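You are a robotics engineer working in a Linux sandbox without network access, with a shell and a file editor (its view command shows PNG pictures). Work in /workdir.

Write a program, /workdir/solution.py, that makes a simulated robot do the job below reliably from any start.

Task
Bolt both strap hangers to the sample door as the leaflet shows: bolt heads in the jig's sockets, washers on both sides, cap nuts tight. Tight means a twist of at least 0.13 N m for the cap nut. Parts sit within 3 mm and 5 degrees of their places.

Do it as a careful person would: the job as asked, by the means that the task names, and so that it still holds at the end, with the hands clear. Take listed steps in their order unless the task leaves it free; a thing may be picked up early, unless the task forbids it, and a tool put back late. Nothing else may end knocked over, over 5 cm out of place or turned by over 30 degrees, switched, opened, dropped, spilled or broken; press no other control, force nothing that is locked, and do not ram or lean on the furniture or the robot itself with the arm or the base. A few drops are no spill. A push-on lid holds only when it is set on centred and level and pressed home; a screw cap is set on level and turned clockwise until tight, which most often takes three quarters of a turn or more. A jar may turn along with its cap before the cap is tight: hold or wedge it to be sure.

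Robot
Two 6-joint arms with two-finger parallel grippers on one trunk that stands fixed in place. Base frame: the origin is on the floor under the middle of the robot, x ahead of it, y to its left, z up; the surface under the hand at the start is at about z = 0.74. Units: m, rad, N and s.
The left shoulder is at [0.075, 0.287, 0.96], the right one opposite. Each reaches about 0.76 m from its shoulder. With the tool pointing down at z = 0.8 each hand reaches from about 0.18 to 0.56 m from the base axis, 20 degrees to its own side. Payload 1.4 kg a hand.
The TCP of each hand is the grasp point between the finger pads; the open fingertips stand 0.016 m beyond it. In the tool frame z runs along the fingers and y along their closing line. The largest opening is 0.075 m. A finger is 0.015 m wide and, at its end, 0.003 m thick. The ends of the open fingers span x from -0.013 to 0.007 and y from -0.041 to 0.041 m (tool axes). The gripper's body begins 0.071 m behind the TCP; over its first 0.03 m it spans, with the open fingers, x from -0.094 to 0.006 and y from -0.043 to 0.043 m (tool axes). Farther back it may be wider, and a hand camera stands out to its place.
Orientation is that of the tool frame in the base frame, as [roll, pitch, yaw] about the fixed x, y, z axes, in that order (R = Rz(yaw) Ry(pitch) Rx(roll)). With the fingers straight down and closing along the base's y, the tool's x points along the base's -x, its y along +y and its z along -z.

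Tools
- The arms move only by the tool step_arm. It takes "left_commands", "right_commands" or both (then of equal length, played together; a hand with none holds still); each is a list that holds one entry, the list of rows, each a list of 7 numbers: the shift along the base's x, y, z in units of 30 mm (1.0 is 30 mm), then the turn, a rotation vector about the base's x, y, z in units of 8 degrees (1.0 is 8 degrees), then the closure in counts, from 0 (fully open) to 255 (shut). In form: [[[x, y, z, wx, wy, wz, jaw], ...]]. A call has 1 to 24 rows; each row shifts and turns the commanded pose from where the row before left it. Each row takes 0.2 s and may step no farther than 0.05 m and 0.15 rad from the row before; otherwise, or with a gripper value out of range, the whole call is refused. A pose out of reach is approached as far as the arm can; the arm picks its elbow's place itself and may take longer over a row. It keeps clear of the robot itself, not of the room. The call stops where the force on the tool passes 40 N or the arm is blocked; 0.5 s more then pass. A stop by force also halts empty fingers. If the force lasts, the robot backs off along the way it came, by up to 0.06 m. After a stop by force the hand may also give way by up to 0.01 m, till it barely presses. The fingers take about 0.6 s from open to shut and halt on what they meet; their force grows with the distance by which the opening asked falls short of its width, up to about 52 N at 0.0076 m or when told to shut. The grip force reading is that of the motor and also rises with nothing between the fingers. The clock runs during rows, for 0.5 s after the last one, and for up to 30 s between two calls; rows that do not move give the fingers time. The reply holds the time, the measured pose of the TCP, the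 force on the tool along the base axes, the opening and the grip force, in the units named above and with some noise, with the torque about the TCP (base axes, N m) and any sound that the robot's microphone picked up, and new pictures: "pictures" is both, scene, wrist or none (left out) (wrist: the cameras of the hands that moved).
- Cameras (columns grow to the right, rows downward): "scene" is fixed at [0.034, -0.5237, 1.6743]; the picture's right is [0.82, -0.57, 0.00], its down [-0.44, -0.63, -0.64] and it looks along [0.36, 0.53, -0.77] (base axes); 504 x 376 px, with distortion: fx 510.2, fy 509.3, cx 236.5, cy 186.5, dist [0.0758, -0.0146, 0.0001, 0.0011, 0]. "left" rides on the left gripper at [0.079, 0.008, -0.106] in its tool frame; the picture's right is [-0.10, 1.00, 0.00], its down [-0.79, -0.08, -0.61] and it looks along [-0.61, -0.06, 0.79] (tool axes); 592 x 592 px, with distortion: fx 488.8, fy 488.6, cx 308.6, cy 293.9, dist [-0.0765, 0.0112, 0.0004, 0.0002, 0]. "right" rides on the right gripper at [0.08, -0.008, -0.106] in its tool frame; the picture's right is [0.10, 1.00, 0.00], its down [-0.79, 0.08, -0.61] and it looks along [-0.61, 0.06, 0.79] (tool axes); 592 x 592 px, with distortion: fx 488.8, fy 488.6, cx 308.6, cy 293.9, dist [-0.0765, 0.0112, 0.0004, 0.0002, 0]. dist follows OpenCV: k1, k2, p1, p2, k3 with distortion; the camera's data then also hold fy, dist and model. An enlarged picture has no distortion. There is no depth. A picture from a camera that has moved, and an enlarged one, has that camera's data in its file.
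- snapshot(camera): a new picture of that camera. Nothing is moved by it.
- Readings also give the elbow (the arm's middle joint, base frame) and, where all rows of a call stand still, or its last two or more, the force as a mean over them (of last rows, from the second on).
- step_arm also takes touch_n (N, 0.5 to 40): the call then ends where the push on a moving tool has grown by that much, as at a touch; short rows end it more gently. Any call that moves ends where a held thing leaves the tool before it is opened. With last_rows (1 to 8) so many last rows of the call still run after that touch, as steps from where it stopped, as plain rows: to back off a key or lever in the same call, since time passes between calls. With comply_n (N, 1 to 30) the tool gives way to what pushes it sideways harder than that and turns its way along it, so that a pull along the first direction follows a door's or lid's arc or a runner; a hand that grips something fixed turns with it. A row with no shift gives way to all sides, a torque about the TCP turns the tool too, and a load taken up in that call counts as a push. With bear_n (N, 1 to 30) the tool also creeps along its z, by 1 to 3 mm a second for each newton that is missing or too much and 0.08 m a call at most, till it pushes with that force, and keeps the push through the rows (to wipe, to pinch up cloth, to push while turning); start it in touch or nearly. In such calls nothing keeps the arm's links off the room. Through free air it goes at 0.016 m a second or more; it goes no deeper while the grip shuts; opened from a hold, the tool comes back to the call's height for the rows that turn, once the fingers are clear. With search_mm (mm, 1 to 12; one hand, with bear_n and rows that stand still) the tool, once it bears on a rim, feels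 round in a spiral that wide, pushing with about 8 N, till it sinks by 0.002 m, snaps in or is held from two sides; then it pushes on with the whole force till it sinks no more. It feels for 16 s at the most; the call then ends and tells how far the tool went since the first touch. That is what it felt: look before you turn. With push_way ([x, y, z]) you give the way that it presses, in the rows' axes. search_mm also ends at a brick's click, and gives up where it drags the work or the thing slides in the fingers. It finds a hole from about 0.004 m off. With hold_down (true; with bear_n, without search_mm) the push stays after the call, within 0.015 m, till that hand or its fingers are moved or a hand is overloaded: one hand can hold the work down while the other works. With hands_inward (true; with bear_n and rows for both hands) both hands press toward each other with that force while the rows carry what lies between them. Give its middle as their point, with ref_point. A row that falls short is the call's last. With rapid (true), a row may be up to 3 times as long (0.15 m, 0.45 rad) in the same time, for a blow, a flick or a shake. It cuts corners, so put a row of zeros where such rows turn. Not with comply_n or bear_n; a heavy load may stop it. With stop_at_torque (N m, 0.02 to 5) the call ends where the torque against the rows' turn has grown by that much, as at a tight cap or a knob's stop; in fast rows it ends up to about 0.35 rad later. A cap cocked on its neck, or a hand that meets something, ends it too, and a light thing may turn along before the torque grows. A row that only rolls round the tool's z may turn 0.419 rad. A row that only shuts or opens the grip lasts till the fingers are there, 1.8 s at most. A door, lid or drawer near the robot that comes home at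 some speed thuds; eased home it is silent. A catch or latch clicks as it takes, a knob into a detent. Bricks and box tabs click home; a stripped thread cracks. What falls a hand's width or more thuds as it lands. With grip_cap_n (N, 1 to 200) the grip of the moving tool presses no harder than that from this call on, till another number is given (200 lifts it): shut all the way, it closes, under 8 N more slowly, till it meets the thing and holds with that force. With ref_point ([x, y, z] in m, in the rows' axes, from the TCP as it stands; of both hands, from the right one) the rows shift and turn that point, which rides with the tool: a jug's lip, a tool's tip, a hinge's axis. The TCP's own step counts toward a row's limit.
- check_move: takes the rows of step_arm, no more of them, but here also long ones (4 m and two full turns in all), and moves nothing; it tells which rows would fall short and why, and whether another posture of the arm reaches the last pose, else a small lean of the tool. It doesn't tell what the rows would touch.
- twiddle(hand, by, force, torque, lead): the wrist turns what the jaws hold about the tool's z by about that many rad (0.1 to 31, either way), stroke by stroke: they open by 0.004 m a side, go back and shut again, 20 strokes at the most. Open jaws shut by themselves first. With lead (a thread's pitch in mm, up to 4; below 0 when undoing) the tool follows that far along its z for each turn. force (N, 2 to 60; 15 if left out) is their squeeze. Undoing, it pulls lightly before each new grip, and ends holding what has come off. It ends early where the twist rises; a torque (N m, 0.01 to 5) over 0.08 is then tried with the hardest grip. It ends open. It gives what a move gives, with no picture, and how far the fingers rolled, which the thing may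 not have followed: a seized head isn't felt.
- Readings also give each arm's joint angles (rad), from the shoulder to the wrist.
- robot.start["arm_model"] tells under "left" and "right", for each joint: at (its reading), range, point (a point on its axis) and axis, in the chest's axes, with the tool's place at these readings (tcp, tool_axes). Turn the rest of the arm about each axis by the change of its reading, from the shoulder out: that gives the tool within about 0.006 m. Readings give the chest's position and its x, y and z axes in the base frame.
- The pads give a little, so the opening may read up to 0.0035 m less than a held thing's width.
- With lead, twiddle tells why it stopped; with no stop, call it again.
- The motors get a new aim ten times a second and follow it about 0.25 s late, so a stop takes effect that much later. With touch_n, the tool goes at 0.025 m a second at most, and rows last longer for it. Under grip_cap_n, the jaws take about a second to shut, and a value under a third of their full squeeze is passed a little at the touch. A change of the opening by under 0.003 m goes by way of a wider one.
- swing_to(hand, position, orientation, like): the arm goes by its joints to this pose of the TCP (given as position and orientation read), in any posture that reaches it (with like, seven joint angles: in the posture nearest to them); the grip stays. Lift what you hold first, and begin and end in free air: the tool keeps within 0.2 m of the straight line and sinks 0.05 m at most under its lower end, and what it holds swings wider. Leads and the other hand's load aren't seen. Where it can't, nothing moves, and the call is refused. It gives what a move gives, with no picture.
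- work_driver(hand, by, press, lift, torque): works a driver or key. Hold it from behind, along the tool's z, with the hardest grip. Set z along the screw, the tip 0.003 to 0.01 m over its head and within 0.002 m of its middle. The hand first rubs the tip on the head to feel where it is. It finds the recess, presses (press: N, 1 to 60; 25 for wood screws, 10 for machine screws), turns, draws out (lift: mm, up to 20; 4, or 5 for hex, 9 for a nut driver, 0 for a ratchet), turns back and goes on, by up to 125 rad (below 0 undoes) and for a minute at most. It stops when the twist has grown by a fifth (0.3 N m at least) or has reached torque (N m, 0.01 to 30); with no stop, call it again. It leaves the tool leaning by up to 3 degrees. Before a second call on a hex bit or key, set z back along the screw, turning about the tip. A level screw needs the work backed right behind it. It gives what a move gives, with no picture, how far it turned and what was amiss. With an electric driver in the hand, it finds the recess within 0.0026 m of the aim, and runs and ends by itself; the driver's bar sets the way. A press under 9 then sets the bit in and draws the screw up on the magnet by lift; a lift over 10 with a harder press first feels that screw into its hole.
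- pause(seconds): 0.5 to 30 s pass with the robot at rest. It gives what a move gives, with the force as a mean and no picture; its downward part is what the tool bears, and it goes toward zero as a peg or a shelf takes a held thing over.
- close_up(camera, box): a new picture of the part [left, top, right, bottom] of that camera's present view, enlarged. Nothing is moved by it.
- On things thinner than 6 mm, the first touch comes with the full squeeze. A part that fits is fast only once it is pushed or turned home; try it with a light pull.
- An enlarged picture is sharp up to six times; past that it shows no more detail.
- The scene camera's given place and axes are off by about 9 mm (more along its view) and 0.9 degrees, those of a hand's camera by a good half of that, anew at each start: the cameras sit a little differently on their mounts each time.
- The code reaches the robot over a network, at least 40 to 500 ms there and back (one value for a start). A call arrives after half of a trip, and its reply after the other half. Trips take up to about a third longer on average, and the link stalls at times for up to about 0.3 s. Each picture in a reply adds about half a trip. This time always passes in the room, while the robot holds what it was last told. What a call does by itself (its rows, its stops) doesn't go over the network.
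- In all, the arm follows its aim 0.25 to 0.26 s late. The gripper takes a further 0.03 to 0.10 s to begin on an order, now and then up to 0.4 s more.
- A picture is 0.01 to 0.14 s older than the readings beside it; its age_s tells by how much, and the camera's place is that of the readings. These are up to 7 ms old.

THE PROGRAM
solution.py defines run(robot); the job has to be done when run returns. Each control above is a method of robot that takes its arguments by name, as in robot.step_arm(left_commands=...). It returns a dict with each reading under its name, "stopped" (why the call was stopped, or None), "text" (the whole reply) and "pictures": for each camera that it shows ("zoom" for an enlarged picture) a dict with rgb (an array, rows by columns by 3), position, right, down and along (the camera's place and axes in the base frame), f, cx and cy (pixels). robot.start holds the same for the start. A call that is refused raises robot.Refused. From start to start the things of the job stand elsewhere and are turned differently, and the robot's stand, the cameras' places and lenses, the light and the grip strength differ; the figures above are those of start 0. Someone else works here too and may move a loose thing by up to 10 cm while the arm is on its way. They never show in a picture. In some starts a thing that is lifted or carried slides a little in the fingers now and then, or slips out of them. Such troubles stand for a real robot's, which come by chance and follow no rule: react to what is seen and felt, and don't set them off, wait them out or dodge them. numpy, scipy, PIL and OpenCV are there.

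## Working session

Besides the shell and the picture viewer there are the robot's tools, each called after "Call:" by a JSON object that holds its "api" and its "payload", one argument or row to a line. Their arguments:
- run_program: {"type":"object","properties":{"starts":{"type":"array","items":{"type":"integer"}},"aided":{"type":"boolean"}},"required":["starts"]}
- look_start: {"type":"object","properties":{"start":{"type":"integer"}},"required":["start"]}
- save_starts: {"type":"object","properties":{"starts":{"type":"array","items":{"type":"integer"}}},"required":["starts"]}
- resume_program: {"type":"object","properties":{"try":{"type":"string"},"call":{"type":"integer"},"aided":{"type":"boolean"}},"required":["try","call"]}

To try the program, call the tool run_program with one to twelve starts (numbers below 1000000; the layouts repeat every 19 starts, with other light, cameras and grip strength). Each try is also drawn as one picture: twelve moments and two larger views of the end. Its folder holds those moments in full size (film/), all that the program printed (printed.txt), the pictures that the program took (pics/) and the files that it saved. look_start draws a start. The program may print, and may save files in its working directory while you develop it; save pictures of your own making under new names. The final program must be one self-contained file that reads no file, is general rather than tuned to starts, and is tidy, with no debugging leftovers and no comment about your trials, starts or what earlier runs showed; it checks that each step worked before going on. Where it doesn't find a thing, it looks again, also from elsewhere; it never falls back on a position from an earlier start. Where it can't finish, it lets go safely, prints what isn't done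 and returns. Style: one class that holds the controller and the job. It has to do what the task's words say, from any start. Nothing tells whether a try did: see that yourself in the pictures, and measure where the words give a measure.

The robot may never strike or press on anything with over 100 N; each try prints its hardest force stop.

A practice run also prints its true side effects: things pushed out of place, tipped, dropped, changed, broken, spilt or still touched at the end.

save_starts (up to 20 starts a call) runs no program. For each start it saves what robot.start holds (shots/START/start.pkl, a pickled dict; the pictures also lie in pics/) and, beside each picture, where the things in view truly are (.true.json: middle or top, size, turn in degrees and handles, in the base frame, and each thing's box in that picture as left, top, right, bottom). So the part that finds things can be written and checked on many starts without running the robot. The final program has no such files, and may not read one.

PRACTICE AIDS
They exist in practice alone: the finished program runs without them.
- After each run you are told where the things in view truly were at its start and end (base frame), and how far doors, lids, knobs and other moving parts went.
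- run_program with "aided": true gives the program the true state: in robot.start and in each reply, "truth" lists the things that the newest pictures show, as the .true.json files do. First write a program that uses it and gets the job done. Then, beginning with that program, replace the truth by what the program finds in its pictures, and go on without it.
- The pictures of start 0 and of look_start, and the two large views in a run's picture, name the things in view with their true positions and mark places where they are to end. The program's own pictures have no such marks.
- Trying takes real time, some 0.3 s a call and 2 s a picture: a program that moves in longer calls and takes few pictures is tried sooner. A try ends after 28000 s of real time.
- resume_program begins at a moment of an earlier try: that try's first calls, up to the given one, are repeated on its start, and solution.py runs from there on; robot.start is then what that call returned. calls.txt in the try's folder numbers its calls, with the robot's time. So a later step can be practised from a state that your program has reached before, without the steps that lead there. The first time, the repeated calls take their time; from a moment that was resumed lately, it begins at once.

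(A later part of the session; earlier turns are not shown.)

```bash
cd /workdir && cat src/c_control.py
```

```text
class HangerJob:
    """The estimate of the scene, the control of both arms, and the job itself."""

    def __init__(self, robot):
        self.robot = robot
        self.covariance = np.zeros((0, 0))
        self.things = []
        self.left, self.right = self.new_arm("left", 1), self.new_arm("right", -1)
        self.overview = self.new_camera("scene", None, spread(7, 12, 0.7, 0.7))
        self.table = self.new_thing("table")
        self.assume(self.table, flat(z=TABLE_Z), np.zeros(6))
        self.jig, self.board, self.door = map(self.new_thing, ("jig", "board", "door"))
        self.hangers, self.bolts, self.washers, self.nuts = (
            [self.new_thing(kind) for _ in range(count)]
            for kind, count in (("hanger", 2), ("bolt", 4), ("washer", 8), ("nut", 4)))

    # ------------------------------------------------------------ the estimate

    def new_errors(self, spreads):
        first = len(self.covariance)
        self.covariance = np.pad(self.covariance, (0, len(spreads)))
        self.covariance[first:, first:] = np.diag(spreads ** 2)
        return slice(first, first + len(spreads))

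    def new_thing(self, kind, solids=()):
        thing = Record(slot=self.new_errors(np.zeros(6)), kind=kind, solids=SHAPES.get(kind, solids),
                       pose=None, holder=None, fitted=False)
        self.things.append(thing)
        return thing

    def new_camera(self, name, arm, spreads):
        camera = self.new_thing(name)
        camera.lens = read_picture(self.robot.start["pictures"][name])
        camera.mount = camera.lens.read
        if arm:
            model = self.robot.start["arm_model"][name]
            axes = Rotation.from_matrix(np.transpose(model["tool_axes"])).as_matrix()
            camera.mount = inverse(raised(pose(model["tcp"], axes), arm.base[2, 3])) @ camera.lens.read
        self.attach(camera, arm, camera.mount, spreads)
        return camera

    def new_arm(self, name, side):
        arm = Record(name=name, side=side, base=flat(0.06, 0.3 * side, 0.96), held=None, load=NO_LOAD,
                     slot=self.new_errors(ERROR_SPREADS), errors=np.zeros(len(ERROR_SPREADS)),
                     slack=np.zeros(6), stiction=np.zeros((2, 6)), opening=0.075, gap=0.075)
        arm.errors[SAG] = USUAL_SAG
        arm.joints = self.joints_in(self.robot.start, arm)
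        arm.aim = chain(arm.base, arm.joints)[0]
        arm.camera = self.new_camera(name, arm, spread(4.5, 5.5, 0.45, 0.45))
        arm.fingers = [self.new_thing("finger", finger(way)) for way in (-1, 1)]
        self.attach(self.new_thing("hand", HAND), arm, np.eye(4), np.zeros(6))
        self.set_fingers(arm)
        return arm

    def attach(self, thing, holder, T, spreads):
        """Gives a thing a pose on its holder, with an error of its own."""
        thing.pose, thing.holder = T, holder
        self.covariance[thing.slot] = self.covariance[:, thing.slot] = 0
        self.doubt(thing, spreads)

    def doubt(self, thing, spreads):
        self.covariance[thing.slot, thing.slot] += np.diag(spreads ** 2)

    def assume(self, thing, T, spreads, like=None, holder=None):
        """Takes a thing to be at T, as wrongly as another thing and by the spreads on top of that."""
        tool, tool_effect = self.locate_tool(holder)
        rows = twist_map(inverse(T)) @ ((self.locate(like)[1] if like else 0) - tool_effect)
        shared = rows @ self.covariance
        self.covariance[thing.slot], self.covariance[:, thing.slot] = shared, shared.T
        self.covariance[thing.slot, thing.slot] = shared @ rows.T + np.diag(spreads ** 2)
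        thing.pose, thing.holder = inverse(tool) @ T, holder

    def set_fingers(self, arm):
        for thing, way in zip(arm.fingers, (-1, 1)):
            self.attach(thing, arm, flat(y=way * arm.gap / 2), spread(0.25, 0.25, 0.25, 0.25))

    def true_chain(self, arm, joints):
        """Where the tool and the joints truly are, by the estimate, when the joints read so."""
        errors = arm.errors
        sag = errors[SAG] * gravity_torques(arm.base, joints, arm.load)
        tool, frames = chain(arm.base @ pose(*errors[BASE].reshape(2, 3)),
                             joints + arm.slack + errors[OFFSET] + errors[PLAY] + sag)
        return tool @ pose(*(errors[WRIST] + errors[DRIFT]).reshape(2, 3)), frames

    def locate_tool(self, arm):
        """The tool's pose and its motion for each error; the base frame's where there is no arm."""
        effect = np.zeros((6, len(self.covariance)))
        if arm is None:
            return np.eye(4), effect
        tool, frames = self.true_chain(arm, arm.joints)
        turns = jacobian(frames, np.zeros(3))
        effect[:, arm.slot] = np.c_[turns, turns, turns * gravity_torques(arm.base, arm.joints, arm.load),
                                    twist_map(arm.base), twist_map(tool), twist_map(tool)]
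        return tool, effect

    def locate(self, thing):
        tool, effect = self.locate_tool(thing.holder)
        effect[:, thing.slot] = twist_map(tool @ thing.pose)
        return tool @ thing.pose, effect

    def tool(self, arm):
        return self.true_chain(arm, arm.joints)[0]

    def where(self, thing):
        return self.tool(thing.holder) @ thing.pose if thing.holder else thing.pose

    def correct(self, change):
        for arm in (self.left, self.right):
            arm.errors = arm.errors + change[arm.slot]
        for thing in self.things:
            if thing.pose is not None:
                thing.pose = thing.pose @ pose(*change[thing.slot].reshape(2, 3))

    def belief(self):
        return (self.covariance.copy(), self.left.errors, self.right.errors,
                [(thing.pose, thing.holder) for thing in self.things])

    def restore(self, belief):
        self.covariance, self.left.errors, self.right.errors = belief[0].copy(), belief[1], belief[2]
        for thing, state in zip(self.things, belief[3]):
            thing.pose, thing.holder = state

    def age(self, arm, steps):
        """Follows the joints' backlash through a motion, and forgets the errors that don't last."""
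        for step in steps:
            arm.slack = np.clip(arm.slack - step, -BACKLASH, BACKLASH)
        travel = np.abs(steps).sum(0)
        kept = np.ones(len(ERROR_SPREADS))
        kept[PLAY] = np.exp(-(travel + 0.05 * travel.sum()) / (10 * MRAD))
        kept[DRIFT] = np.exp(-norm(travel) / 0.6)
        arm.errors = arm.errors * kept
        self.covariance[arm.slot] *= kept[:, None]
        self.covariance[:, arm.slot] *= kept
        self.covariance[arm.slot, arm.slot] += np.diag((1 - kept ** 2) * ERROR_SPREADS ** 2)

    # ------------------------------------------------------------ seeing

    def photograph(self, camera, point=None, width=None):
        """A picture, enlarged so that it shows that width around a point if one is given."""
        lens, zoom = camera.lens, 1
        if width:
            seen = apply(inverse(self.where(camera)), point)
            zoom = min(6, lens.size.min() * seen[2] / (width * lens.focal[0]))
        if zoom > 1.2:
            half = lens.size / zoom / 2
            middle = np.clip(project(lens, seen), half, lens.size - half)
            corners = [float(v) for v in np.r_[middle - half, middle + half]]
            data = self.robot.close_up(camera=camera.kind, box=corners)["pictures"]["zoom"]
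        else:
            data = self.robot.snapshot(camera=camera.kind)["pictures"][camera.kind]
        picture = read_picture(data)
        picture.camera, arm = camera, camera.holder
        if arm:
            arm.joints = refined(arm.base, arm.joints, picture.read @ inverse(camera.mount), 0.15 * MRAD)
        return picture

    def scene(self, camera, group=()):
        """All known things as the camera has them, those of the group first."""
        view = inverse(self.where(camera))
        others = [t for t in self.things if t.solids and t.pose is not None and t not in group]
        return bodies(view, [(thing, self.where(thing)) for thing in [*group, *others]], len(group))

    def match(self, picture, group, slack=25, needed=0.4):
        """Corrects the estimate by a group's edges if the needed share shows; gives the surplus, or 0."""
        before, camera = self.belief(), picture.camera
        marks = outline(picture, self.scene(camera, group))
        group = [thing for index, thing in enumerate(group) if (marks.owner == index).sum() >= 8]
        total = np.zeros(len(self.covariance))
        for reach in (0, 8, 4):
            marks = outline(picture, self.scene(camera, group))
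            if len(marks.owner) < 8:
                surplus = 0.0
                break
            view, view_effect = self.locate(camera)
            effect = np.concatenate([twist_map(inverse(view)) @ (self.locate(t)[1] - view_effect) for t in group])
            gain = self.covariance @ effect.T
            covariance = effect @ gain
            blocks = {i: slice(6 * i, 6 * i + 6) for i in np.unique(marks.owner)}
            for index, block in blocks.items():
                covariance[block, block] += match_limits(picture, marks.points[marks.owner == index])
            if reach:
                edges, widths = edge_candidates(picture, marks, reach), np.geomspace(reach / 2, reach / 6, 6)
            else:
                block = blocks[np.bincount(marks.owner).argmax()]
                motion = rough_match(picture, marks, covariance[block, block], slack)
                offsets = (marks.across * (marks.motion @ motion)).sum(1)[:, None]
                edges, widths = (offsets, np.ones_like(offsets)), (100, 20, 5, 2)
            pull, information, weights = fine_match(marks, *edges, covariance, effect @ total, widths)
            self.correct(gain @ pull - total)
            total, surplus = gain @ pull, (weights - needed).sum()
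            picture.marks, picture.weights = marks, weights  # DEV
        if surplus <= 0:
            self.restore(before)
            return 0.0
        self.covariance -= gain @ np.linalg.solve(np.eye(len(pull)) + information @ covariance, information @ gain.T)
        self.covariance = (self.covariance + self.covariance.T) / 2
        return surplus

    def take_bearings(self, picture, without=()):
        """Matches the hand's own fingers and all that stands still."""
        if picture.camera.holder:
            self.match(picture, picture.camera.holder.fingers)
        self.match(picture, [t for t in self.things if t.solids and t.pose is not None
                             and not t.holder and t not in without], slack=40, needed=0.3)

    def look(self, camera, *sought, at=None, width=None):
        """Takes a picture and tells whether each of the sought things is near where it should be."""
        picture = self.photograph(camera, at, width)
        self.take_bearings(picture, sought)
        return all([self.match(picture, [thing]) for thing in sought])

    def best_guess(self, picture, group, guesses, slack=8, needed=0.52):
        """Keeps the guess, of several that each set the group's poses, that matches best."""
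        before = best = self.belief()
        most = 0.0
        for guess in guesses:
            self.restore(before)
            guess()
            surplus = self.match(picture, group, slack, needed)
            if surplus > most:
                best, most = self.belief(), surplus
        self.restore(best)
        return most

    def likely_poses(self, picture, thing, centre, radius, yaws, count=6):
        """The level poses near the centre at which the picture looks most like the thing."""
        size = max(norm(piece.corners[:, :2]).max() for piece in thing.solids)
        cell, height = np.clip(size / 45, 1 * MM, 3 * MM), FACE_HEIGHTS[thing.kind] * MM
        view = inverse(self.where(picture.camera))

        def pixels_around(middle, half):
            steps = np.arange(-int(half / cell), int(half / cell) + 1) * cell
            points = middle + np.stack(np.broadcast_arrays(steps[:, None], steps, 0.0), -1)
            return points, project(picture, apply(view, points + height * UP))

        def drawn(scene, pixels):
            _, colour, owner = cast(scene, rays_through(picture, pixels.reshape(-1, 2)))
            return colour.reshape(*pixels.shape[:2], 3), owner.reshape(pixels.shape[:2])

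        points, pixels = pixels_around(centre, radius + size)
        valid = in_frame(picture, pixels) & (drawn([b for b in self.scene(picture.camera) if b.of_robot], pixels)[1] < 0)
        allowed = norm(points - centre) < radius
        if not (valid & allowed).any():
            return []
        middle = points[valid & allowed].mean(0)
        for other in self.things:
            if other.kind == thing.kind and other is not thing and other.pose is not None:
                allowed &= norm(points[..., :2] - self.where(other)[:2, 3]) > np.clip(size / 3, 15 * MM, None)
        image = relief(sample(cv2.GaussianBlur(picture.rgb, (0, 0), 1), pixels), valid, 0.3 * size / cell + 4)
        pixels, found = pixels_around(middle, 1.15 * size + 25 * MM)[1], []
        for yaw in yaws:
            T = resting(thing.kind, *middle, yaw)
            placed = [(self.table, self.table.pose), (thing, T)] + [(t, T @ at) for t, at in self.riders(thing)]
            colour = drawn(bodies(view, placed), pixels)[0]
            pattern = relief(colour, np.ones(colour.shape[:2], bool), 0.3 * size / cell + 4)
            score = likeness(image, valid, cv2.GaussianBlur(pattern, (0, 0), 1)) * allowed
            peaks = (score == cv2.dilate(score, np.ones((11, 11)))) & (score > 0.25)
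            found += [(value, resting(thing.kind, *point, yaw)) for value, point in zip(score[peaks], points[peaks])]
        poses = []
        for _, T in sorted(found, key=lambda item: -item[0]):
            if len(poses) < count and all(norm(T[:3, 3] - other[:3, 3]) > 6 * cell for other in poses):
                poses.append(T)
        return poses

    def riders(self, thing):
        """The parts that come on the board, and their places on it."""
        if thing is not self.board:
            return []
        places = ([(85, y, 8) for y in COLUMNS] + [(x, y, 21) for x, y in PEGS] + [(-85, y, 12) for y in COLUMNS])
        return [(part, flat(*np.array(place) * MM))
                for part, place in zip(self.bolts + self.washers + self.nuts, places)]

    def find(self, picture, thing, centre, radius, yaws):
        """Searches a picture for a thing that lies level within a radius of the centre."""
        def lay(T):
            self.assume(thing, T, spread(40, 0.15, 0.08, 10))
            for part, at in self.riders(thing):
                self.assume(part, T @ at, spread(0.5, 0.1, 0.2, 0.1), like=thing)

        group = [thing] + [part for part, _ in self.riders(thing)]
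        poses = self.likely_poses(picture, thing, np.array(centre), radius, yaws)
        return self.best_guess(picture, group, [partial(lay, T) for T in poses])

    # ------------------------------------------------------------ moving

    @staticmethod
    def joints_in(reply, arm):
        angles = np.array(reply[arm.name + "_joint angles"])[[0, 1, 3, 4, 5, 6]] - (0, 0, 0, 0, np.pi / 2, 0)
        joints = angles * np.array([-arm.side, 1, 1, 1, -arm.side, -arm.side])
        read = pose(reply[arm.name + "_position"],
                    Rotation.from_euler("xyz", reply[arm.name + "_orientation"]).as_matrix())
        return refined(arm.base, joints, read, 0.4 * MRAD)

    def friction(self, arm, joints):
        """The aim at which the joints rest with no push either way, and the lead that moves them."""
        torques = gravity_torques(arm.base, joints, arm.load)
        carried = torques - gravity_torques(arm.base, joints, NO_LOAD)
        return joints - DROOP_PER_LOAD * torques - carried / STIFFNESS, LEAD + LEAD_PER_LOAD * np.abs(torques)

    def play(self, arm, aims, openings=None, steps=None, **options):
        """Sends the joints' aims, one a row, and takes in the readings."""
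        rows = []
        for joints, opening in zip(aims, [arm.opening] * len(aims) if openings is None else openings):
            aim = chain(arm.base, joints)[0]
            row = difference(aim, arm.aim) / np.repeat([30 * MM, 8 * DEG], 3)
            rows.append([*map(float, row), float(np.clip(255 * (1 - opening / 0.075), 0, 255))])
            arm.aim, arm.aimed, arm.opening = aim, joints, opening
        for first in range(0, len(rows), 24):
            reply = self.robot.step_arm(**{arm.name + "_commands": [rows[first:first + 24]]}, rapid=True, **options)
            if reply["stopped"]:
                break
        joints, gap = self.joints_in(reply, arm), reply[arm.name + "_finger_gap"]
        self.age(arm, [joints - arm.joints] if steps is None else steps)
        arm.joints = joints
        if abs(gap - arm.gap) > 0.25 * MM:
            arm.gap = gap
            self.set_fingers(arm)
        if reply["stopped"]:
            arm.aim, arm.aimed = chain(arm.base, joints)[0], joints
            raise RuntimeError(f"the {arm.name} arm was stopped: {reply['stopped']}")
        return reply

    def swing(self, arm, goal):
        """Goes to a pose as read; from then on the arm's aim is known exactly."""
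        angles = Rotation.from_matrix(goal[:3, :3]).as_euler("xyz")
        reply = self.robot.swing_to(hand=arm.name, position=goal[:3, 3].tolist(), orientation=angles.tolist())
        joints = self.joints_in(reply, arm)
        self.age(arm, [joints - arm.joints])
        arm.joints, arm.aimed, arm.aim = joints, joints, goal
        return reply

    def solve(self, arm, goal, joints):
        for _ in range(25):
            moved = np.clip(joints + joint_step(*self.true_chain(arm, joints), goal), LOWEST, HIGHEST)
            if np.abs(moved - joints).max() < 0.1 * MRAD:
                break
            joints = moved
        return moved

    def follow(self, arm, poses, **options):
        """Takes the tool through poses, a row each, with every joint's aim leading it by its friction."""
        path = [arm.joints]
        for goal in poses:
            joints = self.solve(arm, goal, path[-1])
            path += list(np.linspace(path[-1], joints, int(np.abs(joints - path[-1]).max() / 0.2) + 2)[1:])
        steps, aims = np.diff(path, axis=0), []
        for joints, step in zip(path[1:], steps):
            rest, lead = self.friction(arm, joints)
            aims.append(rest + lead * np.clip(step / (0.2 * MRAD), -1, 1))
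        self.last_path = path  # DEV
        return self.play(arm, aims + [aims[-1], rest], steps=steps, **options)

    def move(self, arm, *goals, pace=1.0, **options):
        """Straight lines to each goal in turn, starting and ending softly."""
        poses = [self.tool(arm)]
        for goal in goals:
            start, way = poses[-1], difference(goal, poses[-1])
            rows = int(max(norm(way[:3]) / 0.035, norm(way[3:]) / 0.1) / pace) + 2
            poses += [advanced(start, way * share) for share in eased(rows)]
        return self.follow(arm, poses[1:], **options)

    def pulse(self, arm, turns):
        """Turns joints by a little: by a short push past their friction, or else by a held one."""
        rest, lead = self.friction(arm, arm.joints)
        before, ways, sizes = arm.joints, np.sign(turns), np.abs(turns)
        learnt = (ways > 0).astype(int), np.arange(6)
        lead = lead + arm.stiction[learnt]
        short = sizes < 9 * MRAD
        push = ways * (lead + np.where(short, PULSE_START + sizes / PULSE_GAIN, sizes))
        held = [] if short.all() else [rest + np.where(short, 0, ways * (lead + sizes * k)) for k in (0.4, 0.8, 1)]
        self.play(arm, held + [rest + push, rest])
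        lacking = np.clip(sizes - ways * (arm.joints - before), -3 * MRAD, 3 * MRAD)
        arm.stiction[learnt] += np.where(short & (sizes > 0), 0.25 * lacking / PULSE_GAIN, 0)
        arm.stiction = np.clip(arm.stiction, -8 * MRAD, 10 * MRAD)

    def sinking(self, arm, point):
        """How a point on the tool moves for each metre that the shoulder alone lowers it."""
        way = jacobian(self.true_chain(arm, arm.joints)[1], point)[:, 1]
        return way / -way[2]

    def trim(self, arm, on_tool, goal, tolerance, tries=10):
        """Pulses a pose on the tool to the line along which the shoulder would lower it to the goal."""
        for count in range(tries + 1):
            tool, frames = self.true_chain(arm, arm.joints)
            T = tool @ on_tool
            measure = np.eye(6)
            measure[:2, 2] = self.sinking(arm, T[:3, 3])[:2]
            measure /= tolerance[:, None]
            miss = measure @ difference(goal, T)
            if max(norm(miss[:2]), np.abs(miss).max()) < 1 or count == tries:
                return count
            self.pulse(arm, cheapest_turns(measure @ jacobian(frames, T[:3, 3]), miss))

    def lower(self, arm, depth, plumb=False):
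        """Lowers the tool by the shoulder, and the wrist if plumb; what it meets, it presses only lightly.

        Where the tool stays short, the push is tried a little harder. Gives how far it stayed short.
        """
        level = self.tool(arm)[2, 3] - depth
        for extra in np.array([0, 6, 12]) * MRAD:
            rest, lead = self.friction(arm, arm.joints)
            tool, frames = self.true_chain(arm, arm.joints)
            effect = (frames[0, :3, :3].T @ jacobian(frames, tool[:3, 3])[:3])[[0, 2]]
            turns = np.array([0, 1, 0, -plumb * effect[0, 1] / effect[0, 3], 0, 0])
            turns *= (level - tool[2, 3]) / (effect[1] @ turns)
            lead[1] += extra
            aims = [rest + np.sign(turns) * lead + turns * share for share in (0.3, 0.7, 1, 1)]
            self.play(arm, aims + [rest + turns])
            if self.tool(arm)[2, 3] < level + 1.8 * MM:
                break
        return self.tool(arm)[2, 3] - level

    def set_jaws(self, arm, opening, rows=3, **options):
        """Moves the fingers, while the arm's aim comes round to what its load asks for."""
        aims = np.linspace(arm.aimed, self.friction(arm, arm.joints)[0], rows + 1)
        openings = np.linspace(arm.opening, opening, rows + 1)
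        self.play(arm, [*aims[1:], aims[-1]], [*openings[1:], opening], **options)
```

```bash
cd /workdir && cat src/d_job.py; cat src/dev.py; cat src/scenario.py; cat build.sh
```

```text
    # ------------------------------------------------------------ reaching

    def bearing(self, arm, point):
        return np.arctan2(*(point - arm.base[:3, 3])[1::-1])

    def elbow_at(self, arm, goal):
        """How far the elbow is bent at a goal; 0 where the arm can't get there with room to spare."""
        joints = self.solve(arm, goal, np.array([self.bearing(arm, goal[:3, 3]), 0.8, 1.4, 0.3, 0, 0]))
        miss = difference(goal, self.true_chain(arm, joints)[0])
        return joints[2] if norm(miss) < 0.003 and (np.abs(joints) < HIGHEST - 0.05).all() else 0

    def lean_for(self, arm, point, yaw):
        """The least lean with which the arm grips at a point with its elbow well bent, or None."""
        for lean in np.arange(15, 41, 3):
            if self.elbow_at(arm, grip_pose(point, yaw, lean * DEG)) > np.interp(lean, (27, 39), (1.1, 0.8)):
                return lean * DEG
        return None

    def travel(self, arm, goal, height=TRAVEL_Z):
        """Up, across and down to a goal."""
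        start = self.tool(arm)
        if norm(difference(goal, start)[:2]) < 25 * MM:
            return self.move(arm, goal)
        self.move(arm, *[raised(T, height - T[2, 3]) for T in (start, goal) if T[2, 3] < height - 5 * MM], goal,
                  pace=0.5 if arm.load[0] else 1)

    def other(self, arm):
        return self.right if arm is self.left else self.left

    def park(self, arm):
        rest = grip_pose((0.27, 0.36 * arm.side, 0.95), 0, 0)
        if norm(difference(rest, self.tool(arm))[:3]) > 0.04:
            self.travel(arm, rest)

    # ------------------------------------------------------------ finding

    def survey(self):
        """Finds the jig, the board, the door and the hangers, from as many places as it takes."""
        for arm in (self.left, self.right):
            self.swing(arm, grip_pose((0.27, 0.36 * arm.side, 0.95), 0, 0))
        yaws = np.arange(-36, 37, 4) * DEG
        wanted = [(self.board, (0.48, -0.2), 0), (self.jig, (0.55, 0.05), 0), (self.door, (0.46, 0.35), 0),
                  *[(hanger, (0.74, 0.35), np.pi / 2) for hanger in self.hangers]]
        views = [(self.right, 0.29, -0.22, 0), (self.right, 0.40, -0.03, 12), (self.left, 0.36, 0.35, 0),
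                 (self.left, 0.50, 0.38, 10), (self.left, 0.42, 0.10, -8)]
        for arm, x, y, yaw in views:
            self.park(self.other(arm))
            self.travel(arm, grip_pose((x, y, 0.97), yaw * DEG, 10 * DEG))
            picture = self.photograph(arm.camera)
            self.take_bearings(picture)
            for thing, centre, heading in wanted:
                if thing.pose is None and norm(np.subtract(centre, (x + 0.15, y))) < 0.15:
                    self.find(picture, thing, (*centre, TABLE_Z + 0.022 * (thing.kind == 'hanger')), 0.18, heading + yaws)
        self.hangers.sort(key=lambda hanger: hanger.pose[0, 3])
        self.park(self.left)
        self.look(self.overview)

    # ------------------------------------------------------------ handling

    def seat(self, index, height):
        """A pose on the axis of one of the jig's sockets."""
        return self.where(self.jig) @ flat(*np.array(SOCKETS[index]) * MM, height)

    def grip_point(self, part, T=None):
        return apply(self.where(part) if T is None else T, np.array(GRIP_POINTS[part.kind]) * MM)

    def inspect(self, arm, part, width=0.075):
        if part.kind in LOADS:
            return self.look(arm.camera, part)
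        return self.look(arm.camera, part, at=apply(self.where(part), part.solids[-1].middle * 0.6), width=width)

    def pick(self, arm, part, yaw, lean):
        def grip(height=0.0):
            point = self.grip_point(part)
            return advanced(grip_pose((*point[:2], max(point[2], TABLE_Z)), yaw, lean),
                            -height * self.sinking(arm, point))

        width = GRIP_WIDTHS[part.kind]
        arm.opening = width + 16 * MM
        self.park(self.other(arm))
        self.travel(arm, raised(grip(), 40 * MM))
        self.doubt(part, spread(0.5, 0.05, 0.1, 0))
        if not self.inspect(arm, part, 0.14):
            raise RuntimeError(f"a {part.kind} is not where it was")
        if part.kind == "nut":
            self.measure_flats(arm, part)
            yaw += wrap(yaw_of(self.where(part)) - yaw, 60 * DEG)
        self.move(arm, grip(8 * MM))
        for _ in range(3):
            self.inspect(arm, part)
            if not self.trim(arm, np.eye(4), grip(7 * MM), spread(1, 3.5, 2, 2)):
                break
        if self.grip_point(part)[2] < TABLE_Z:
            self.lower(arm, self.tool(arm)[2, 3] - grip()[2, 3] + 2 * MM)
        else:
            self.lower(arm, self.tool(arm)[2, 3] - grip()[2, 3])
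            self.trim(arm, np.eye(4), grip(), spread(1.5, 2, 3, 3))
        self.inspect(arm, part)  # DEV
        self.set_jaws(arm, width - (12 if part.kind in LOADS else 5) * MM, rows=5)
        self.assume(part, self.where(part), spread(0.7, 0.5, 2, 2), like=part, holder=arm)
        part.pose[1, 3] -= self.grip_point(part, part.pose)[1]
        self.hold(arm, part)
        if arm.gap < width - 4 * MM:
            raise RuntimeError(f"a {part.kind} is not in the hand")
        self.move(arm, raised(self.tool(arm), 30 * MM), pace=0.25)
        if not (self.measure_flats(arm, part) if part.kind == "bolt" else self.inspect(arm, part, 0.06)):
            raise RuntimeError(f"a {part.kind} is not in the hand")

    @staticmethod
    def hold(arm, part):
        weight, centre = LOADS.get(part.kind, NO_LOAD)
        arm.held, arm.load = part, (weight, apply(part.pose, centre))

    def measure_flats(self, arm, part):
        """Finds how a six-sided part is turned about its axis."""
        def twist(angle):
            self.assume(part, self.where(part) @ flat(yaw=angle), spread(0.1, 0.05, 0.1, 6), like=part, holder=part.holder)

        picture = self.photograph(arm.camera, apply(self.where(part), 12 * MM * UP), 0.06)
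        self.take_bearings(picture, [part])
        return self.best_guess(picture, [part], [partial(twist, a) for a in np.arange(-24, 25, 12) * DEG], 25, 0.4)

    def line_up(self, arm, target, tolerance, watch=None, clearance=5 * MM):
        """Brings the held part to just over a target, a function that gives the part's pose there."""
        def hover(height):
            return advanced(target(), -height * self.sinking(arm, target()[:3, 3]))

        part = arm.held
        self.move(arm, hover(clearance + MM) @ inverse(part.pose))
        for count in range(8):
            self.doubt(part, spread(0.05, 0.05, 0.2, 0.2))
            if not self.inspect(arm, part):
                raise RuntimeError(f"a {part.kind} is not in the hand")
            if watch:
                watch()
            if not self.trim(arm, part.pose, hover(clearance), tolerance * (1 + 0.1 * count)):
                return

    def carry(self, arm, T, height=TRAVEL_Z):
        part = arm.held
        self.travel(arm, T @ inverse(part.pose), height)
        self.doubt(part, spread(0.3, 0.3, 1, 1))
        self.inspect(arm, part, 0.16)

    def thread_on(self, arm, target, tolerance, depth, watch=None):
        """Lowers the held part through the target until it has gone in; where it catches, tries anew."""
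        for _ in range(5):
            self.line_up(arm, target, tolerance, watch)
            self.lower_to(arm, target()[2, 3] - depth - 2.5 * MM)
            self.inspect(arm, arm.held)
            self.note("sunk", difference(self.where(arm.held), target()) / spread(1, 1, 1, 1))  # DEV
            if self.where(arm.held)[2, 3] < target()[2, 3] - depth:
                return
        raise RuntimeError(f"a {arm.held.kind} does not go into its place")

    def let_go(self, arm, T, spreads, like):
        """Opens the hand, takes the part to settle at T, and lifts the hand clear."""
        part, arm.load = arm.held, NO_LOAD
        if part.kind in LOADS:
            self.set_jaws(arm, arm.opening)
        self.set_jaws(arm, GRIP_WIDTHS[part.kind] + 14 * MM, rows=5)
        self.assume(part, T, spreads, like=like)
        arm.held = None
        self.move(arm, raised(self.tool(arm), 25 * MM), pace=0.4)
        seen = self.inspect(arm, part, 0.09)
        self.note("RESULT", part.kind, seen, difference(self.where(part), T) / spread(1, 1, 1, 1))  # DEV
        return seen

    def lower_to(self, arm, height):
        self.lower(arm, self.where(arm.held)[2, 3] - height)

    def facing(self, arm, T, period=None):
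        """The turn of T about its z, by whole periods if given, that has the holding hand point outward."""
        tool = T @ inverse(arm.held.pose)
        off = wrap(self.bearing(arm, T[:3, 3]) - np.arctan2(-tool[0, 1], tool[1, 1]))
        return off - wrap(off, period) if period else off

    def take(self, arm, part, T, swing=0.0):
        """Picks a part up with a lean that also serves at T."""
        points = [self.grip_point(part), self.grip_point(part, T)]
        yaws = [yaw_of(self.where(part)), yaw_of(T)] if part.kind in LOADS else [self.bearing(arm, p) for p in points]
        leans = [self.lean_for(arm, point, yaw + swing) for point, yaw in zip(points, yaws)]
        self.pick(arm, part, yaws[0], max(leans[0], leans[1] + tilt_of(self.where(part)) - tilt_of(T)))

    def pass_over(self, arm, part, T):
        """Sets a part down on the bench where the other hand can take it."""
        self.take(arm, part, T)
        if part.kind not in LOADS:
            T = T @ flat(yaw=self.facing(arm, T))
        self.carry(arm, raised(T, 12 * MM))
        self.trim(arm, part.pose, raised(T, 10 * MM), spread(8, 6, 2, 10))
        self.lower_to(arm, T[2, 3] - 2 * MM)
        self.inspect(arm, part)  # DEV
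        self.let_go(arm, shifted(T, difference(self.where(part), T)[:3] * (1, 1, 0)), spread(2.5, 0.1, 0.2, 3), None)

    def fit(self, part, index, height):
        arm = self.right if index < 2 else self.left
        if arm is self.left:
            self.pass_over(self.right, part, flat(0.345, 0.03, TABLE_Z))
        entry = SOCKET_RIM - 0.5 * MM if part.kind == "bolt" else BOLT_TIP - 1.2 * MM
        self.take(arm, part, self.seat(index, entry), 0 if part.kind == "washer" else 30 * DEG)
        yaw = self.facing(arm, self.seat(index, entry), 60 * DEG if part.kind == "bolt" else None)
        if part.kind == "nut":
            yaw += 30 * DEG

        def target():
            T = self.seat(index, entry) @ flat(yaw=yaw)
            return T if part.kind == "bolt" else pose(apply(self.where(self.bolts[index]), (entry - SOCKET_FLOOR) * UP), T[:3, :3])

        self.carry(arm, raised(target(), 25 * MM))
        if part.kind == "bolt":
            self.thread_on(arm, target, spread(0.6, 2, 2, 2), 1.8 * MM)
            return self.let_go(arm, self.seat(index, height) @ flat(yaw=yaw), spread(0.3, 0.1, 0.2, 3), self.jig)
        if part.kind == "washer":
            self.thread_on(arm, target, spread(0.45, 2, 4, 10), 1.5 * MM)
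            return self.let_go(arm, self.seat(index, height) @ flat(yaw=yaw), spread(0.7, 0.3, 1, 0), self.jig)
        self.line_up(arm, target, spread(0.4, 2, 1.5, 10))
        self.lower_to(arm, target()[2, 3] - 5 * MM)

    def set_down(self, arm, target, tolerance, watch):
        """Lowers a part that is on the bolts to its target, step by step and keeping it in line."""
        part = arm.held
        for _ in range(8):
            height = self.where(part)[2, 3] - target()[2, 3]
            self.trim(arm, part.pose, raised(target(), height), tolerance, 4)
            if height < 9 * MM:
                break
            self.lower(arm, min(9 * MM, height - 5 * MM), plumb=True)
            self.inspect(arm, part)
            watch()
        self.lower(arm, self.where(part)[2, 3] - target()[2, 3] + 4 * MM, plumb=True)
        watch()  # DEV

    def fit_door(self):
        def at(height):
            return self.where(self.jig) @ flat(-45 * MM, 0, height)

        def watch():
            self.look(self.right.camera, door)
            self.look(self.overview, door, at=at(BOLT_TIP)[:3, 3] + (0.04, 0, 0), width=0.33)

        arm, door = self.left, self.door
        self.take(arm, door, at(BOLT_TIP))
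        self.carry(arm, at(BOLT_TIP + 25 * MM), 0.89)
        self.right.opening = 0.075
        self.travel(self.right, grip_pose(apply(at(0), (-0.02, -0.21, 0.10)), 55 * DEG, 28 * DEG))
        watch()
        self.thread_on(arm, lambda: at(BOLT_TIP - 11 * MM), spread(0.6, 2, 0.6, 0.25), 4 * MM, watch)
        self.set_down(arm, lambda: at(DOOR_SEAT), spread(0.9, 4, 1.2, 0.45), watch)
        self.let_go(arm, at(DOOR_SEAT), spread(1, 0.5, 0.3, 0.5), self.jig)
        watch()

    def fit_hanger(self, hanger, arm):
        def at(height):
            return self.where(self.jig) @ flat(0, arm.side * 100 * MM, height)

        def watch():
            self.look(helper.camera, hanger, at=at(BOLT_TIP)[:3, 3] + (0.04, 0, 0), width=0.22)

        helper = self.other(arm)
        self.fetch(hanger, resting("hanger", 0.54, 0.29, TABLE_Z, 75 * DEG))
        if arm is self.right:
            self.pass_over(self.left, hanger, resting("hanger", 0.29, -0.01, TABLE_Z, 55 * DEG))
        self.take(arm, hanger, at(BOLT_TIP))
        self.carry(arm, at(BOLT_TIP + 30 * MM))
        helper.opening = 0.075
        self.travel(helper, grip_pose(apply(at(0), (-0.06, helper.side * 0.2, 0.13)), arm.side * 65 * DEG, 25 * DEG))
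        watch()
        self.thread_on(arm, lambda: at(BOLT_TIP - 1.2 * MM), spread(0.5, 2, 1.2, 0.6), 3 * MM, watch)
        self.set_down(arm, lambda: at(DOOR_TOP), spread(0.9, 4, 2, 1.5), watch)
        self.let_go(arm, at(DOOR_TOP), spread(1, 0.5, 0.3, 1), self.jig)
        watch()

    def fetch(self, hanger, T):
        """Pinches a hanger's strap from the side, which reaches farther, and lays it down at T."""
        def pinch(at, back=0.0):
            tool = at @ pose(np.array([40, 0, 2.2]) * MM, (20 * DEG, 0, 0)) @ on_strap
            return shifted(tool, back * at[:3, 1])

        arm = self.left
        on_strap = pose((0, 11 * MM, 0), np.array([[-1, 0, 0], [0, 0, -1], [0, -1, 0.0]]))
        arm.opening = 24 * MM
        self.park(self.right)
        self.travel(arm, raised(pinch(self.where(hanger), 45 * MM), 20 * MM))
        self.look(arm.camera, hanger)
        self.move(arm, pinch(self.where(hanger), 32 * MM))
        self.look(arm.camera, hanger)
        self.trim(arm, np.eye(4), pinch(self.where(hanger), 32 * MM), spread(3, 1.5, 2, 2))
        self.move(arm, pinch(self.where(hanger)), pace=0.3)
        self.look(arm.camera, hanger)
        self.trim(arm, np.eye(4), pinch(self.where(hanger)), spread(4, 2, 3, 3), 3)
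        grip = inverse(self.where(hanger)) @ self.tool(arm)
        self.attach(hanger, arm, inverse(pose((*grip[:2, 3], 2.2 * MM), on_strap[:3, :3])), spread(3, 0.5, 1.5, 4))
        self.hold(arm, hanger)
        self.set_jaws(arm, 0, rows=8)
        self.look(arm.camera)  # DEV
        self.move(arm, raised(self.tool(arm), 40 * MM), pace=0.3)
        self.look(arm.camera)  # DEV
        self.travel(arm, raised(pinch(T), 25 * MM), 0.81)
        self.look(arm.camera)
        self.move(arm, raised(pinch(T), 6 * MM), pace=0.3)
        self.look(arm.camera)  # DEV
        arm.load = NO_LOAD
        self.set_jaws(arm, 14 * MM, rows=3)
        arm.opening, arm.held = 22 * MM, None
        self.assume(hanger, T, spread(8, 0.3, 0.5, 6))
        self.move(arm, pinch(T))
        self.photograph(arm.camera)  # DEV
        self.move(arm, pinch(T, 40 * MM), raised(pinch(T, 45 * MM), 40 * MM), pace=0.4)
        arm.opening = 0.075
        self.travel(arm, grip_pose(apply(T, (0.03, 0, 0)) + 0.11 * UP, yaw_of(T), 10 * DEG))
        picture = self.photograph(arm.camera)
        self.take_bearings(picture, [hanger])
        self.find(picture, hanger, (*T[:2, 3], TABLE_Z), 0.05, yaw_of(T) + np.arange(-20, 21, 4) * DEG)
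        self.note("LAID", difference(self.where(hanger), T) / spread(1, 1, 1, 1))  # DEV


def run(robot):
    HangerJob(robot).work()
import os, pickle, time, traceback
cv2.setNumThreads(1)
np.set_printoptions(precision=2, suppress=True, linewidth=200)
try:
    import threadpoolctl; threadpoolctl.threadpool_limits(1)
except Exception:
    pass


def overlay(picture, drawn, s=1.5):
    im = cv2.resize((255 * (np.clip(picture.rgb, 0, 255) / 255) ** 0.65).astype(np.uint8)[:, :, ::-1], None, fx=s, fy=s, interpolation=cv2.INTER_CUBIC)
    for marks, weights in drawn:
        for p, w in zip(marks.pixels, weights):
            cv2.circle(im, tuple(np.round(((p + .5) * s - .5) * 16).astype(int).tolist()), 22, (0, 255, 0) if w > .5 else (0, 0, 255), -1, cv2.LINE_AA, 4)
    return im if picture.camera.holder is None else im[::-1, ::-1]


class Dev(HangerJob):
    quiet = False

    def __init__(self, robot):
        self.calls, self.clock, self.moves, self.shown, self.truth = 0, 0.0, [], None, []
        os.makedirs('ov', exist_ok=True)
        super().__init__(robot)

    def note(self, *a):
        with open('log.txt', 'a') as f:
            print('%d %.0fs' % (self.calls, self.clock), *a, file=f)

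    def __getstate__(self):
        return {k: v for k, v in vars(self).items() if k not in ('robot', 'moves', 'shown')}

    def checkpoint(self, name):
        pickle.dump(self.__getstate__(), open('ck_%s.pkl' % name, 'wb')); self.note('CHECKPOINT', name)
        pickle.dump(self.moves, open('moves.pkl', 'wb'))

    def flush(self):
        if self.shown is not None:
            p = self.shown
            drawn = []
            sc = self.scene(p.camera, [t for t in self.things if t.solids and t.pose is not None and (t.holder is None or t.holder is p.camera.holder or t.kind not in ('finger',))])
            m = outline(p, sc)
            if len(m.owner):
                o, st = edge_candidates(p, m, 4)
                drawn = [(m, ((np.abs(o) < np.maximum(1.5, 0.2 * m.scale)[:, None]) & (st > .3)).any(1))]
            cv2.imwrite('ov/%04d.jpg' % p.number, overlay(p, drawn))
            self.note('  pic', p.number, p.camera.kind, 'f%.0f' % p.focal[0], ' '.join(p.results))
            self.shown = None

    def photograph(self, camera, point=None, width=None):
        self.flush()
        p = super().photograph(camera, point, width)
        self.calls += 1
        p.number, p.results = self.calls, []
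        rgb, p.rgb = p.rgb, np.clip(p.rgb + .5, 0, 255).astype(np.uint8)
        pickle.dump((self.__getstate__(), p), open('ov/%04d.pkl' % p.number, 'wb'))
        p.rgb = rgb
        self.shown = p
        return p

    def match(self, picture, group, *a, **k):
        before = inverse(self.where(picture.camera)) @ self.where(group[0]) if group else None
        picture.weights = np.zeros(1)
        share = super().match(picture, group, *a, **k)
        text = '%s:%.2f' % (group[0].kind if group else '-', picture.weights.mean())
        if len(group) == 1 and share:
            text += str(difference(inverse(self.where(picture.camera)) @ self.where(group[0]), before)[:3].round(4) / MM).replace(' ', ',').replace(',,', ',')
        if not share:
            text += '(no)'
        picture.results.append(text)
        return share

    def play(self, arm, aims, openings=None, steps=None, **options):
        self.flush()
        before = arm.joints
        self.calls += (len(aims) + 23) // 24
        kind = traceback.extract_stack(limit=2)[0].name
        reply = super().play(arm, aims, openings, steps, **options)
        self.clock = reply['clock']
        self.moves.append(dict(call=self.calls, arm=arm.name, kind=kind, before=before, aims=np.array(aims), after=arm.joints, load=arm.load,
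                               path=np.array(self.last_path) if kind == 'follow' else None, turns=getattr(self, 'turns', None), gap=arm.gap,
                               force=reply[arm.name + '_wrist_force'], torque=reply[arm.name + '_torque'], grip=reply[arm.name + '_finger_force']))
        extra = [l for l in reply['text'].split('\n') if any(w in l.lower() for w in ('sound', 'thud', 'click', 'crack', 'heard'))]
        if kind == 'follow':
            self.note('  move', arm.name, len(aims), 'miss mrad', (arm.joints - self.last_path[-1]) / MRAD, 'mm', difference(chain(arm.base, arm.joints)[0], chain(arm.base, self.last_path[-1])[0])[:3] / MM, *extra)
        elif kind == 'pulse':
            self.note('  pulse', np.round(self.turns / MRAD, 1), '->', np.round((arm.joints - before) / MRAD, 1), *extra)
        else:
            self.note(' ', kind, np.round((arm.joints - before) / MRAD, 1), 'gap %.1f' % (arm.gap / MM), 'grip', reply[arm.name + '_finger_force'], *extra)
        return reply

    def swing(self, arm, goal):
        self.flush(); self.calls += 1
        r = super().swing(arm, goal)
        self.note('swing', arm.name, difference(chain(arm.base, arm.joints)[0], goal) / MM, r['stopped'])
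        return r

    def pulse(self, arm, turns):
        self.turns = turns
        super().pulse(arm, turns)

    def trim(self, arm, on_tool, goal, tolerance, *a, **k):
        first = difference(goal, self.tool(arm) @ on_tool) / spread(1, 1, 1, 1)
        n = super().trim(arm, on_tool, goal, tolerance, *a, **k)
        self.note(' trim', n, np.round(first, 1), '->', np.round(difference(goal, self.tool(arm) @ on_tool) / spread(1, 1, 1, 1), 1))
        return n

    def lower(self, arm, depth, *a, **k):
        z = self.tool(arm)[2, 3]
        super().lower(arm, depth, *a, **k)
        self.note(' lower %.1f got %.1f' % (depth / MM, (z - self.tool(arm)[2, 3]) / MM))

    def pick(self, arm, part, *a, **k):
        self.note('PICK', arm.name, part.kind, self.where(part)[:3, 3] / MM, [round(v / DEG) for v in a if isinstance(v, float)])
        super().pick(arm, part, *a, **k)
        self.note(' in hand', part.pose[:3, 3] / MM, 'tilt %.1f' % (tilt_of(self.where(part)) / DEG))

    def report(self):
        for t in [self.jig, self.board, self.door, *self.hangers]:
            self.note(t.kind, None if t.pose is None else (self.where(t)[:3, 3] / MM, round(yaw_of(self.where(t)) / DEG, 1)))
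        for arm in (self.left, self.right):
            self.note(arm.name, 'offset', arm.errors[OFFSET] / MRAD, 'sag', arm.errors[SAG] / MRAD, 'base', arm.errors[BASE] / MM, 'mount', difference(arm.camera.pose, arm.camera.mount) / MM)


def run(robot):
    start = int(os.getcwd().rstrip('/').split('start')[-1].split('_')[0])
    job = Dev(robot)
    t0 = time.time()
    space = dict(globals())
    exec(open('/workdir/src/scenario.py').read(), space)
    try:
        space['scenario'](job, start)
    except Exception:
        job.note('FAILED', traceback.format_exc()); print(traceback.format_exc()[-100:])
    job.flush(); job.report(); job.checkpoint('end')
    print('calls', job.calls, 'clock', job.clock, 'real %.0f' % (time.time() - t0), 'cpu %.0f' % time.process_time())
def scenario(job, start):
    job.survey(); job.flush(); job.report()
    if start in (0, 1):
        for i in range(4): job.fit(job.bolts[i], i, SOCKET_FLOOR)
        job.checkpoint('bolts')
        for i in range(4): job.fit(job.washers[i], i, HEAD_TOP)
        job.checkpoint('washers')
        job.fit_door()
        job.checkpoint('door')
        job.fit_hanger(job.hangers[0], job.right)
        job.fit_hanger(job.hangers[1], job.left)
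        job.checkpoint('hangers')
        for i in range(4): job.fit(job.washers[4 + i], i, STRAP_TOP)
    if start == 2:
        a, nut = job.right, job.nuts[0]
        job.fit(job.bolts[1], 1, SOCKET_FLOOR)
        job.fit(nut, 1, 0)
        def rel(t): return difference(job.where(t), job.seat(1, SOCKET_FLOOR)) / spread(1, 1, 1, 1)
        job.inspect(a, nut); job.note('NUT set', rel(nut), rel(job.bolts[1]))
        b = job.bearing(a, job.seat(1, 0)[:3, 3])
        lean = np.arccos(-job.tool(a)[2, 2])
        for k in range(12):
            p = job.seat(1, 0)[:3, 3]; p[2] = job.grip_point(nut)[2]
            r = job.follow(a, [grip_pose(p - 3 * MM * UP, b + (30 - 60 * s) * DEG, lean) for s in eased(10)])
            job.note(r['text'][-250:] if k == 0 else r['right_torque'])
            job.doubt(nut, spread(1, 1, 2, 2)); job.doubt(job.bolts[1], spread(.3, .3, 2, 2))
            job.inspect(a, nut, .1); job.note('NUT turned', k, rel(nut), rel(job.bolts[1]))
            job.set_jaws(a, 32 * MM)
            job.assume(nut, job.where(nut), spread(1.5, 1, 2, 2), like=nut); job.doubt(job.bolts[1], spread(.3, .3, 2, 2))
            job.follow(a, [grip_pose(p, b - (30 - 60 * s) * DEG, lean) for s in eased(7)])
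            job.inspect(a, nut, .1); job.note('NUT free', k, rel(nut), rel(job.bolts[1]))
            job.trim(a, np.eye(4), grip_pose(job.grip_point(nut), b + 30 * DEG, lean), spread(1.3, 1.5, 3, 3))
            job.set_jaws(a, 13 * MM)
            job.assume(nut, job.where(nut), spread(1, .5, 2, 2), like=nut, holder=a)
        job.set_jaws(a, 32 * MM); job.move(a, raised(job.tool(a), .04))
    if start in (3, 12):
        job.take(job.left, job.door, job.where(job.jig) @ flat(-.045, 0, .06))
        job.carry(job.left, job.where(job.jig) @ flat(-.045, 0, .035), .87)
        job.lower_to(job.left, .752); job.let_go(job.left, job.where(job.door), spread(3, 3, 2, 2), None)
        job.fetch(job.hangers[0], resting("hanger", 0.54, 0.29, TABLE_Z, 75 * DEG))
        job.pass_over(job.left, job.hangers[0], resting("hanger", 0.29, -0.01, TABLE_Z, 55 * DEG))
        job.fetch(job.hangers[1], resting("hanger", 0.54, 0.29, TABLE_Z, 75 * DEG))
    if start == 5:
        a = job.right; R = job.robot
        for x, lean in ((.58, 30), (.45, 20)):
            job.travel(a, grip_pose((x, -.06, .83), 25 * DEG, lean * DEG))
            rest = job.friction(a, a.joints)[0]; q0 = a.joints; B = turn((0, 0, q0[0])).T
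            job.note('POSTURE', q0)
            def go(*offs):
                r = job.play(a, [rest + np.array([0, *o, 0, 0]) * MRAD for o in offs]); p = R.pause(seconds=.6); job.calls += 1
                job.note('ID', offs, 'F', (B @ r['right_wrist_force'])[[0, 2]], (B @ p['right_wrist_force'])[[0, 2]], 'T', (B @ r['right_torque'])[1].round(2), (B @ p['right_torque'])[1].round(2), 'dq', (job.joints_in(p, a) - q0)[1:4] / MRAD)
            for k in (0, 2, 4, 2, 0, -2, -4, -6, -8, 0): go((-k / 2, k, -k / 2))
            for o in ((8, 0, 0), (16, 0, 0), (0, 0, 0), (-16, 0, 0), (0, 0, 0), (0, -6, 0), (0, 0, 0), (0, 0, 10), (0, 0, -10), (0, 0, 0)): go(o)
            for o in ((25, 0, 0), (-25, 0, 0), (25, 0, 0), (0, 0, 15), (0, 0, -15)): go(o, (0, 0, 0))
#!/bin/bash
# build.sh [final]
cd /workdir
python - "$1" <<'P'
import sys,re
parts=[open('src/'+n).read().strip('\n') for n in ('a_geo.py','b_model.py','c_control.py','d_job.py')]
s=parts[0]+'\n\n\n'+parts[1]+'\n\n\n'+parts[2]+'\n\n'+parts[3]+'\n'
if sys.argv[1]=='final':
    s=''.join(l for l in s.splitlines(True) if '# DEV' not in l)
else:
    s+='\n\n'+open('src/dev.py').read()
    open('dev/job.py','w').write(s)
open('solution.py','w').write(s)
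compile(s,'solution.py','exec'); print(len(s.splitlines()),'lines')
P
```

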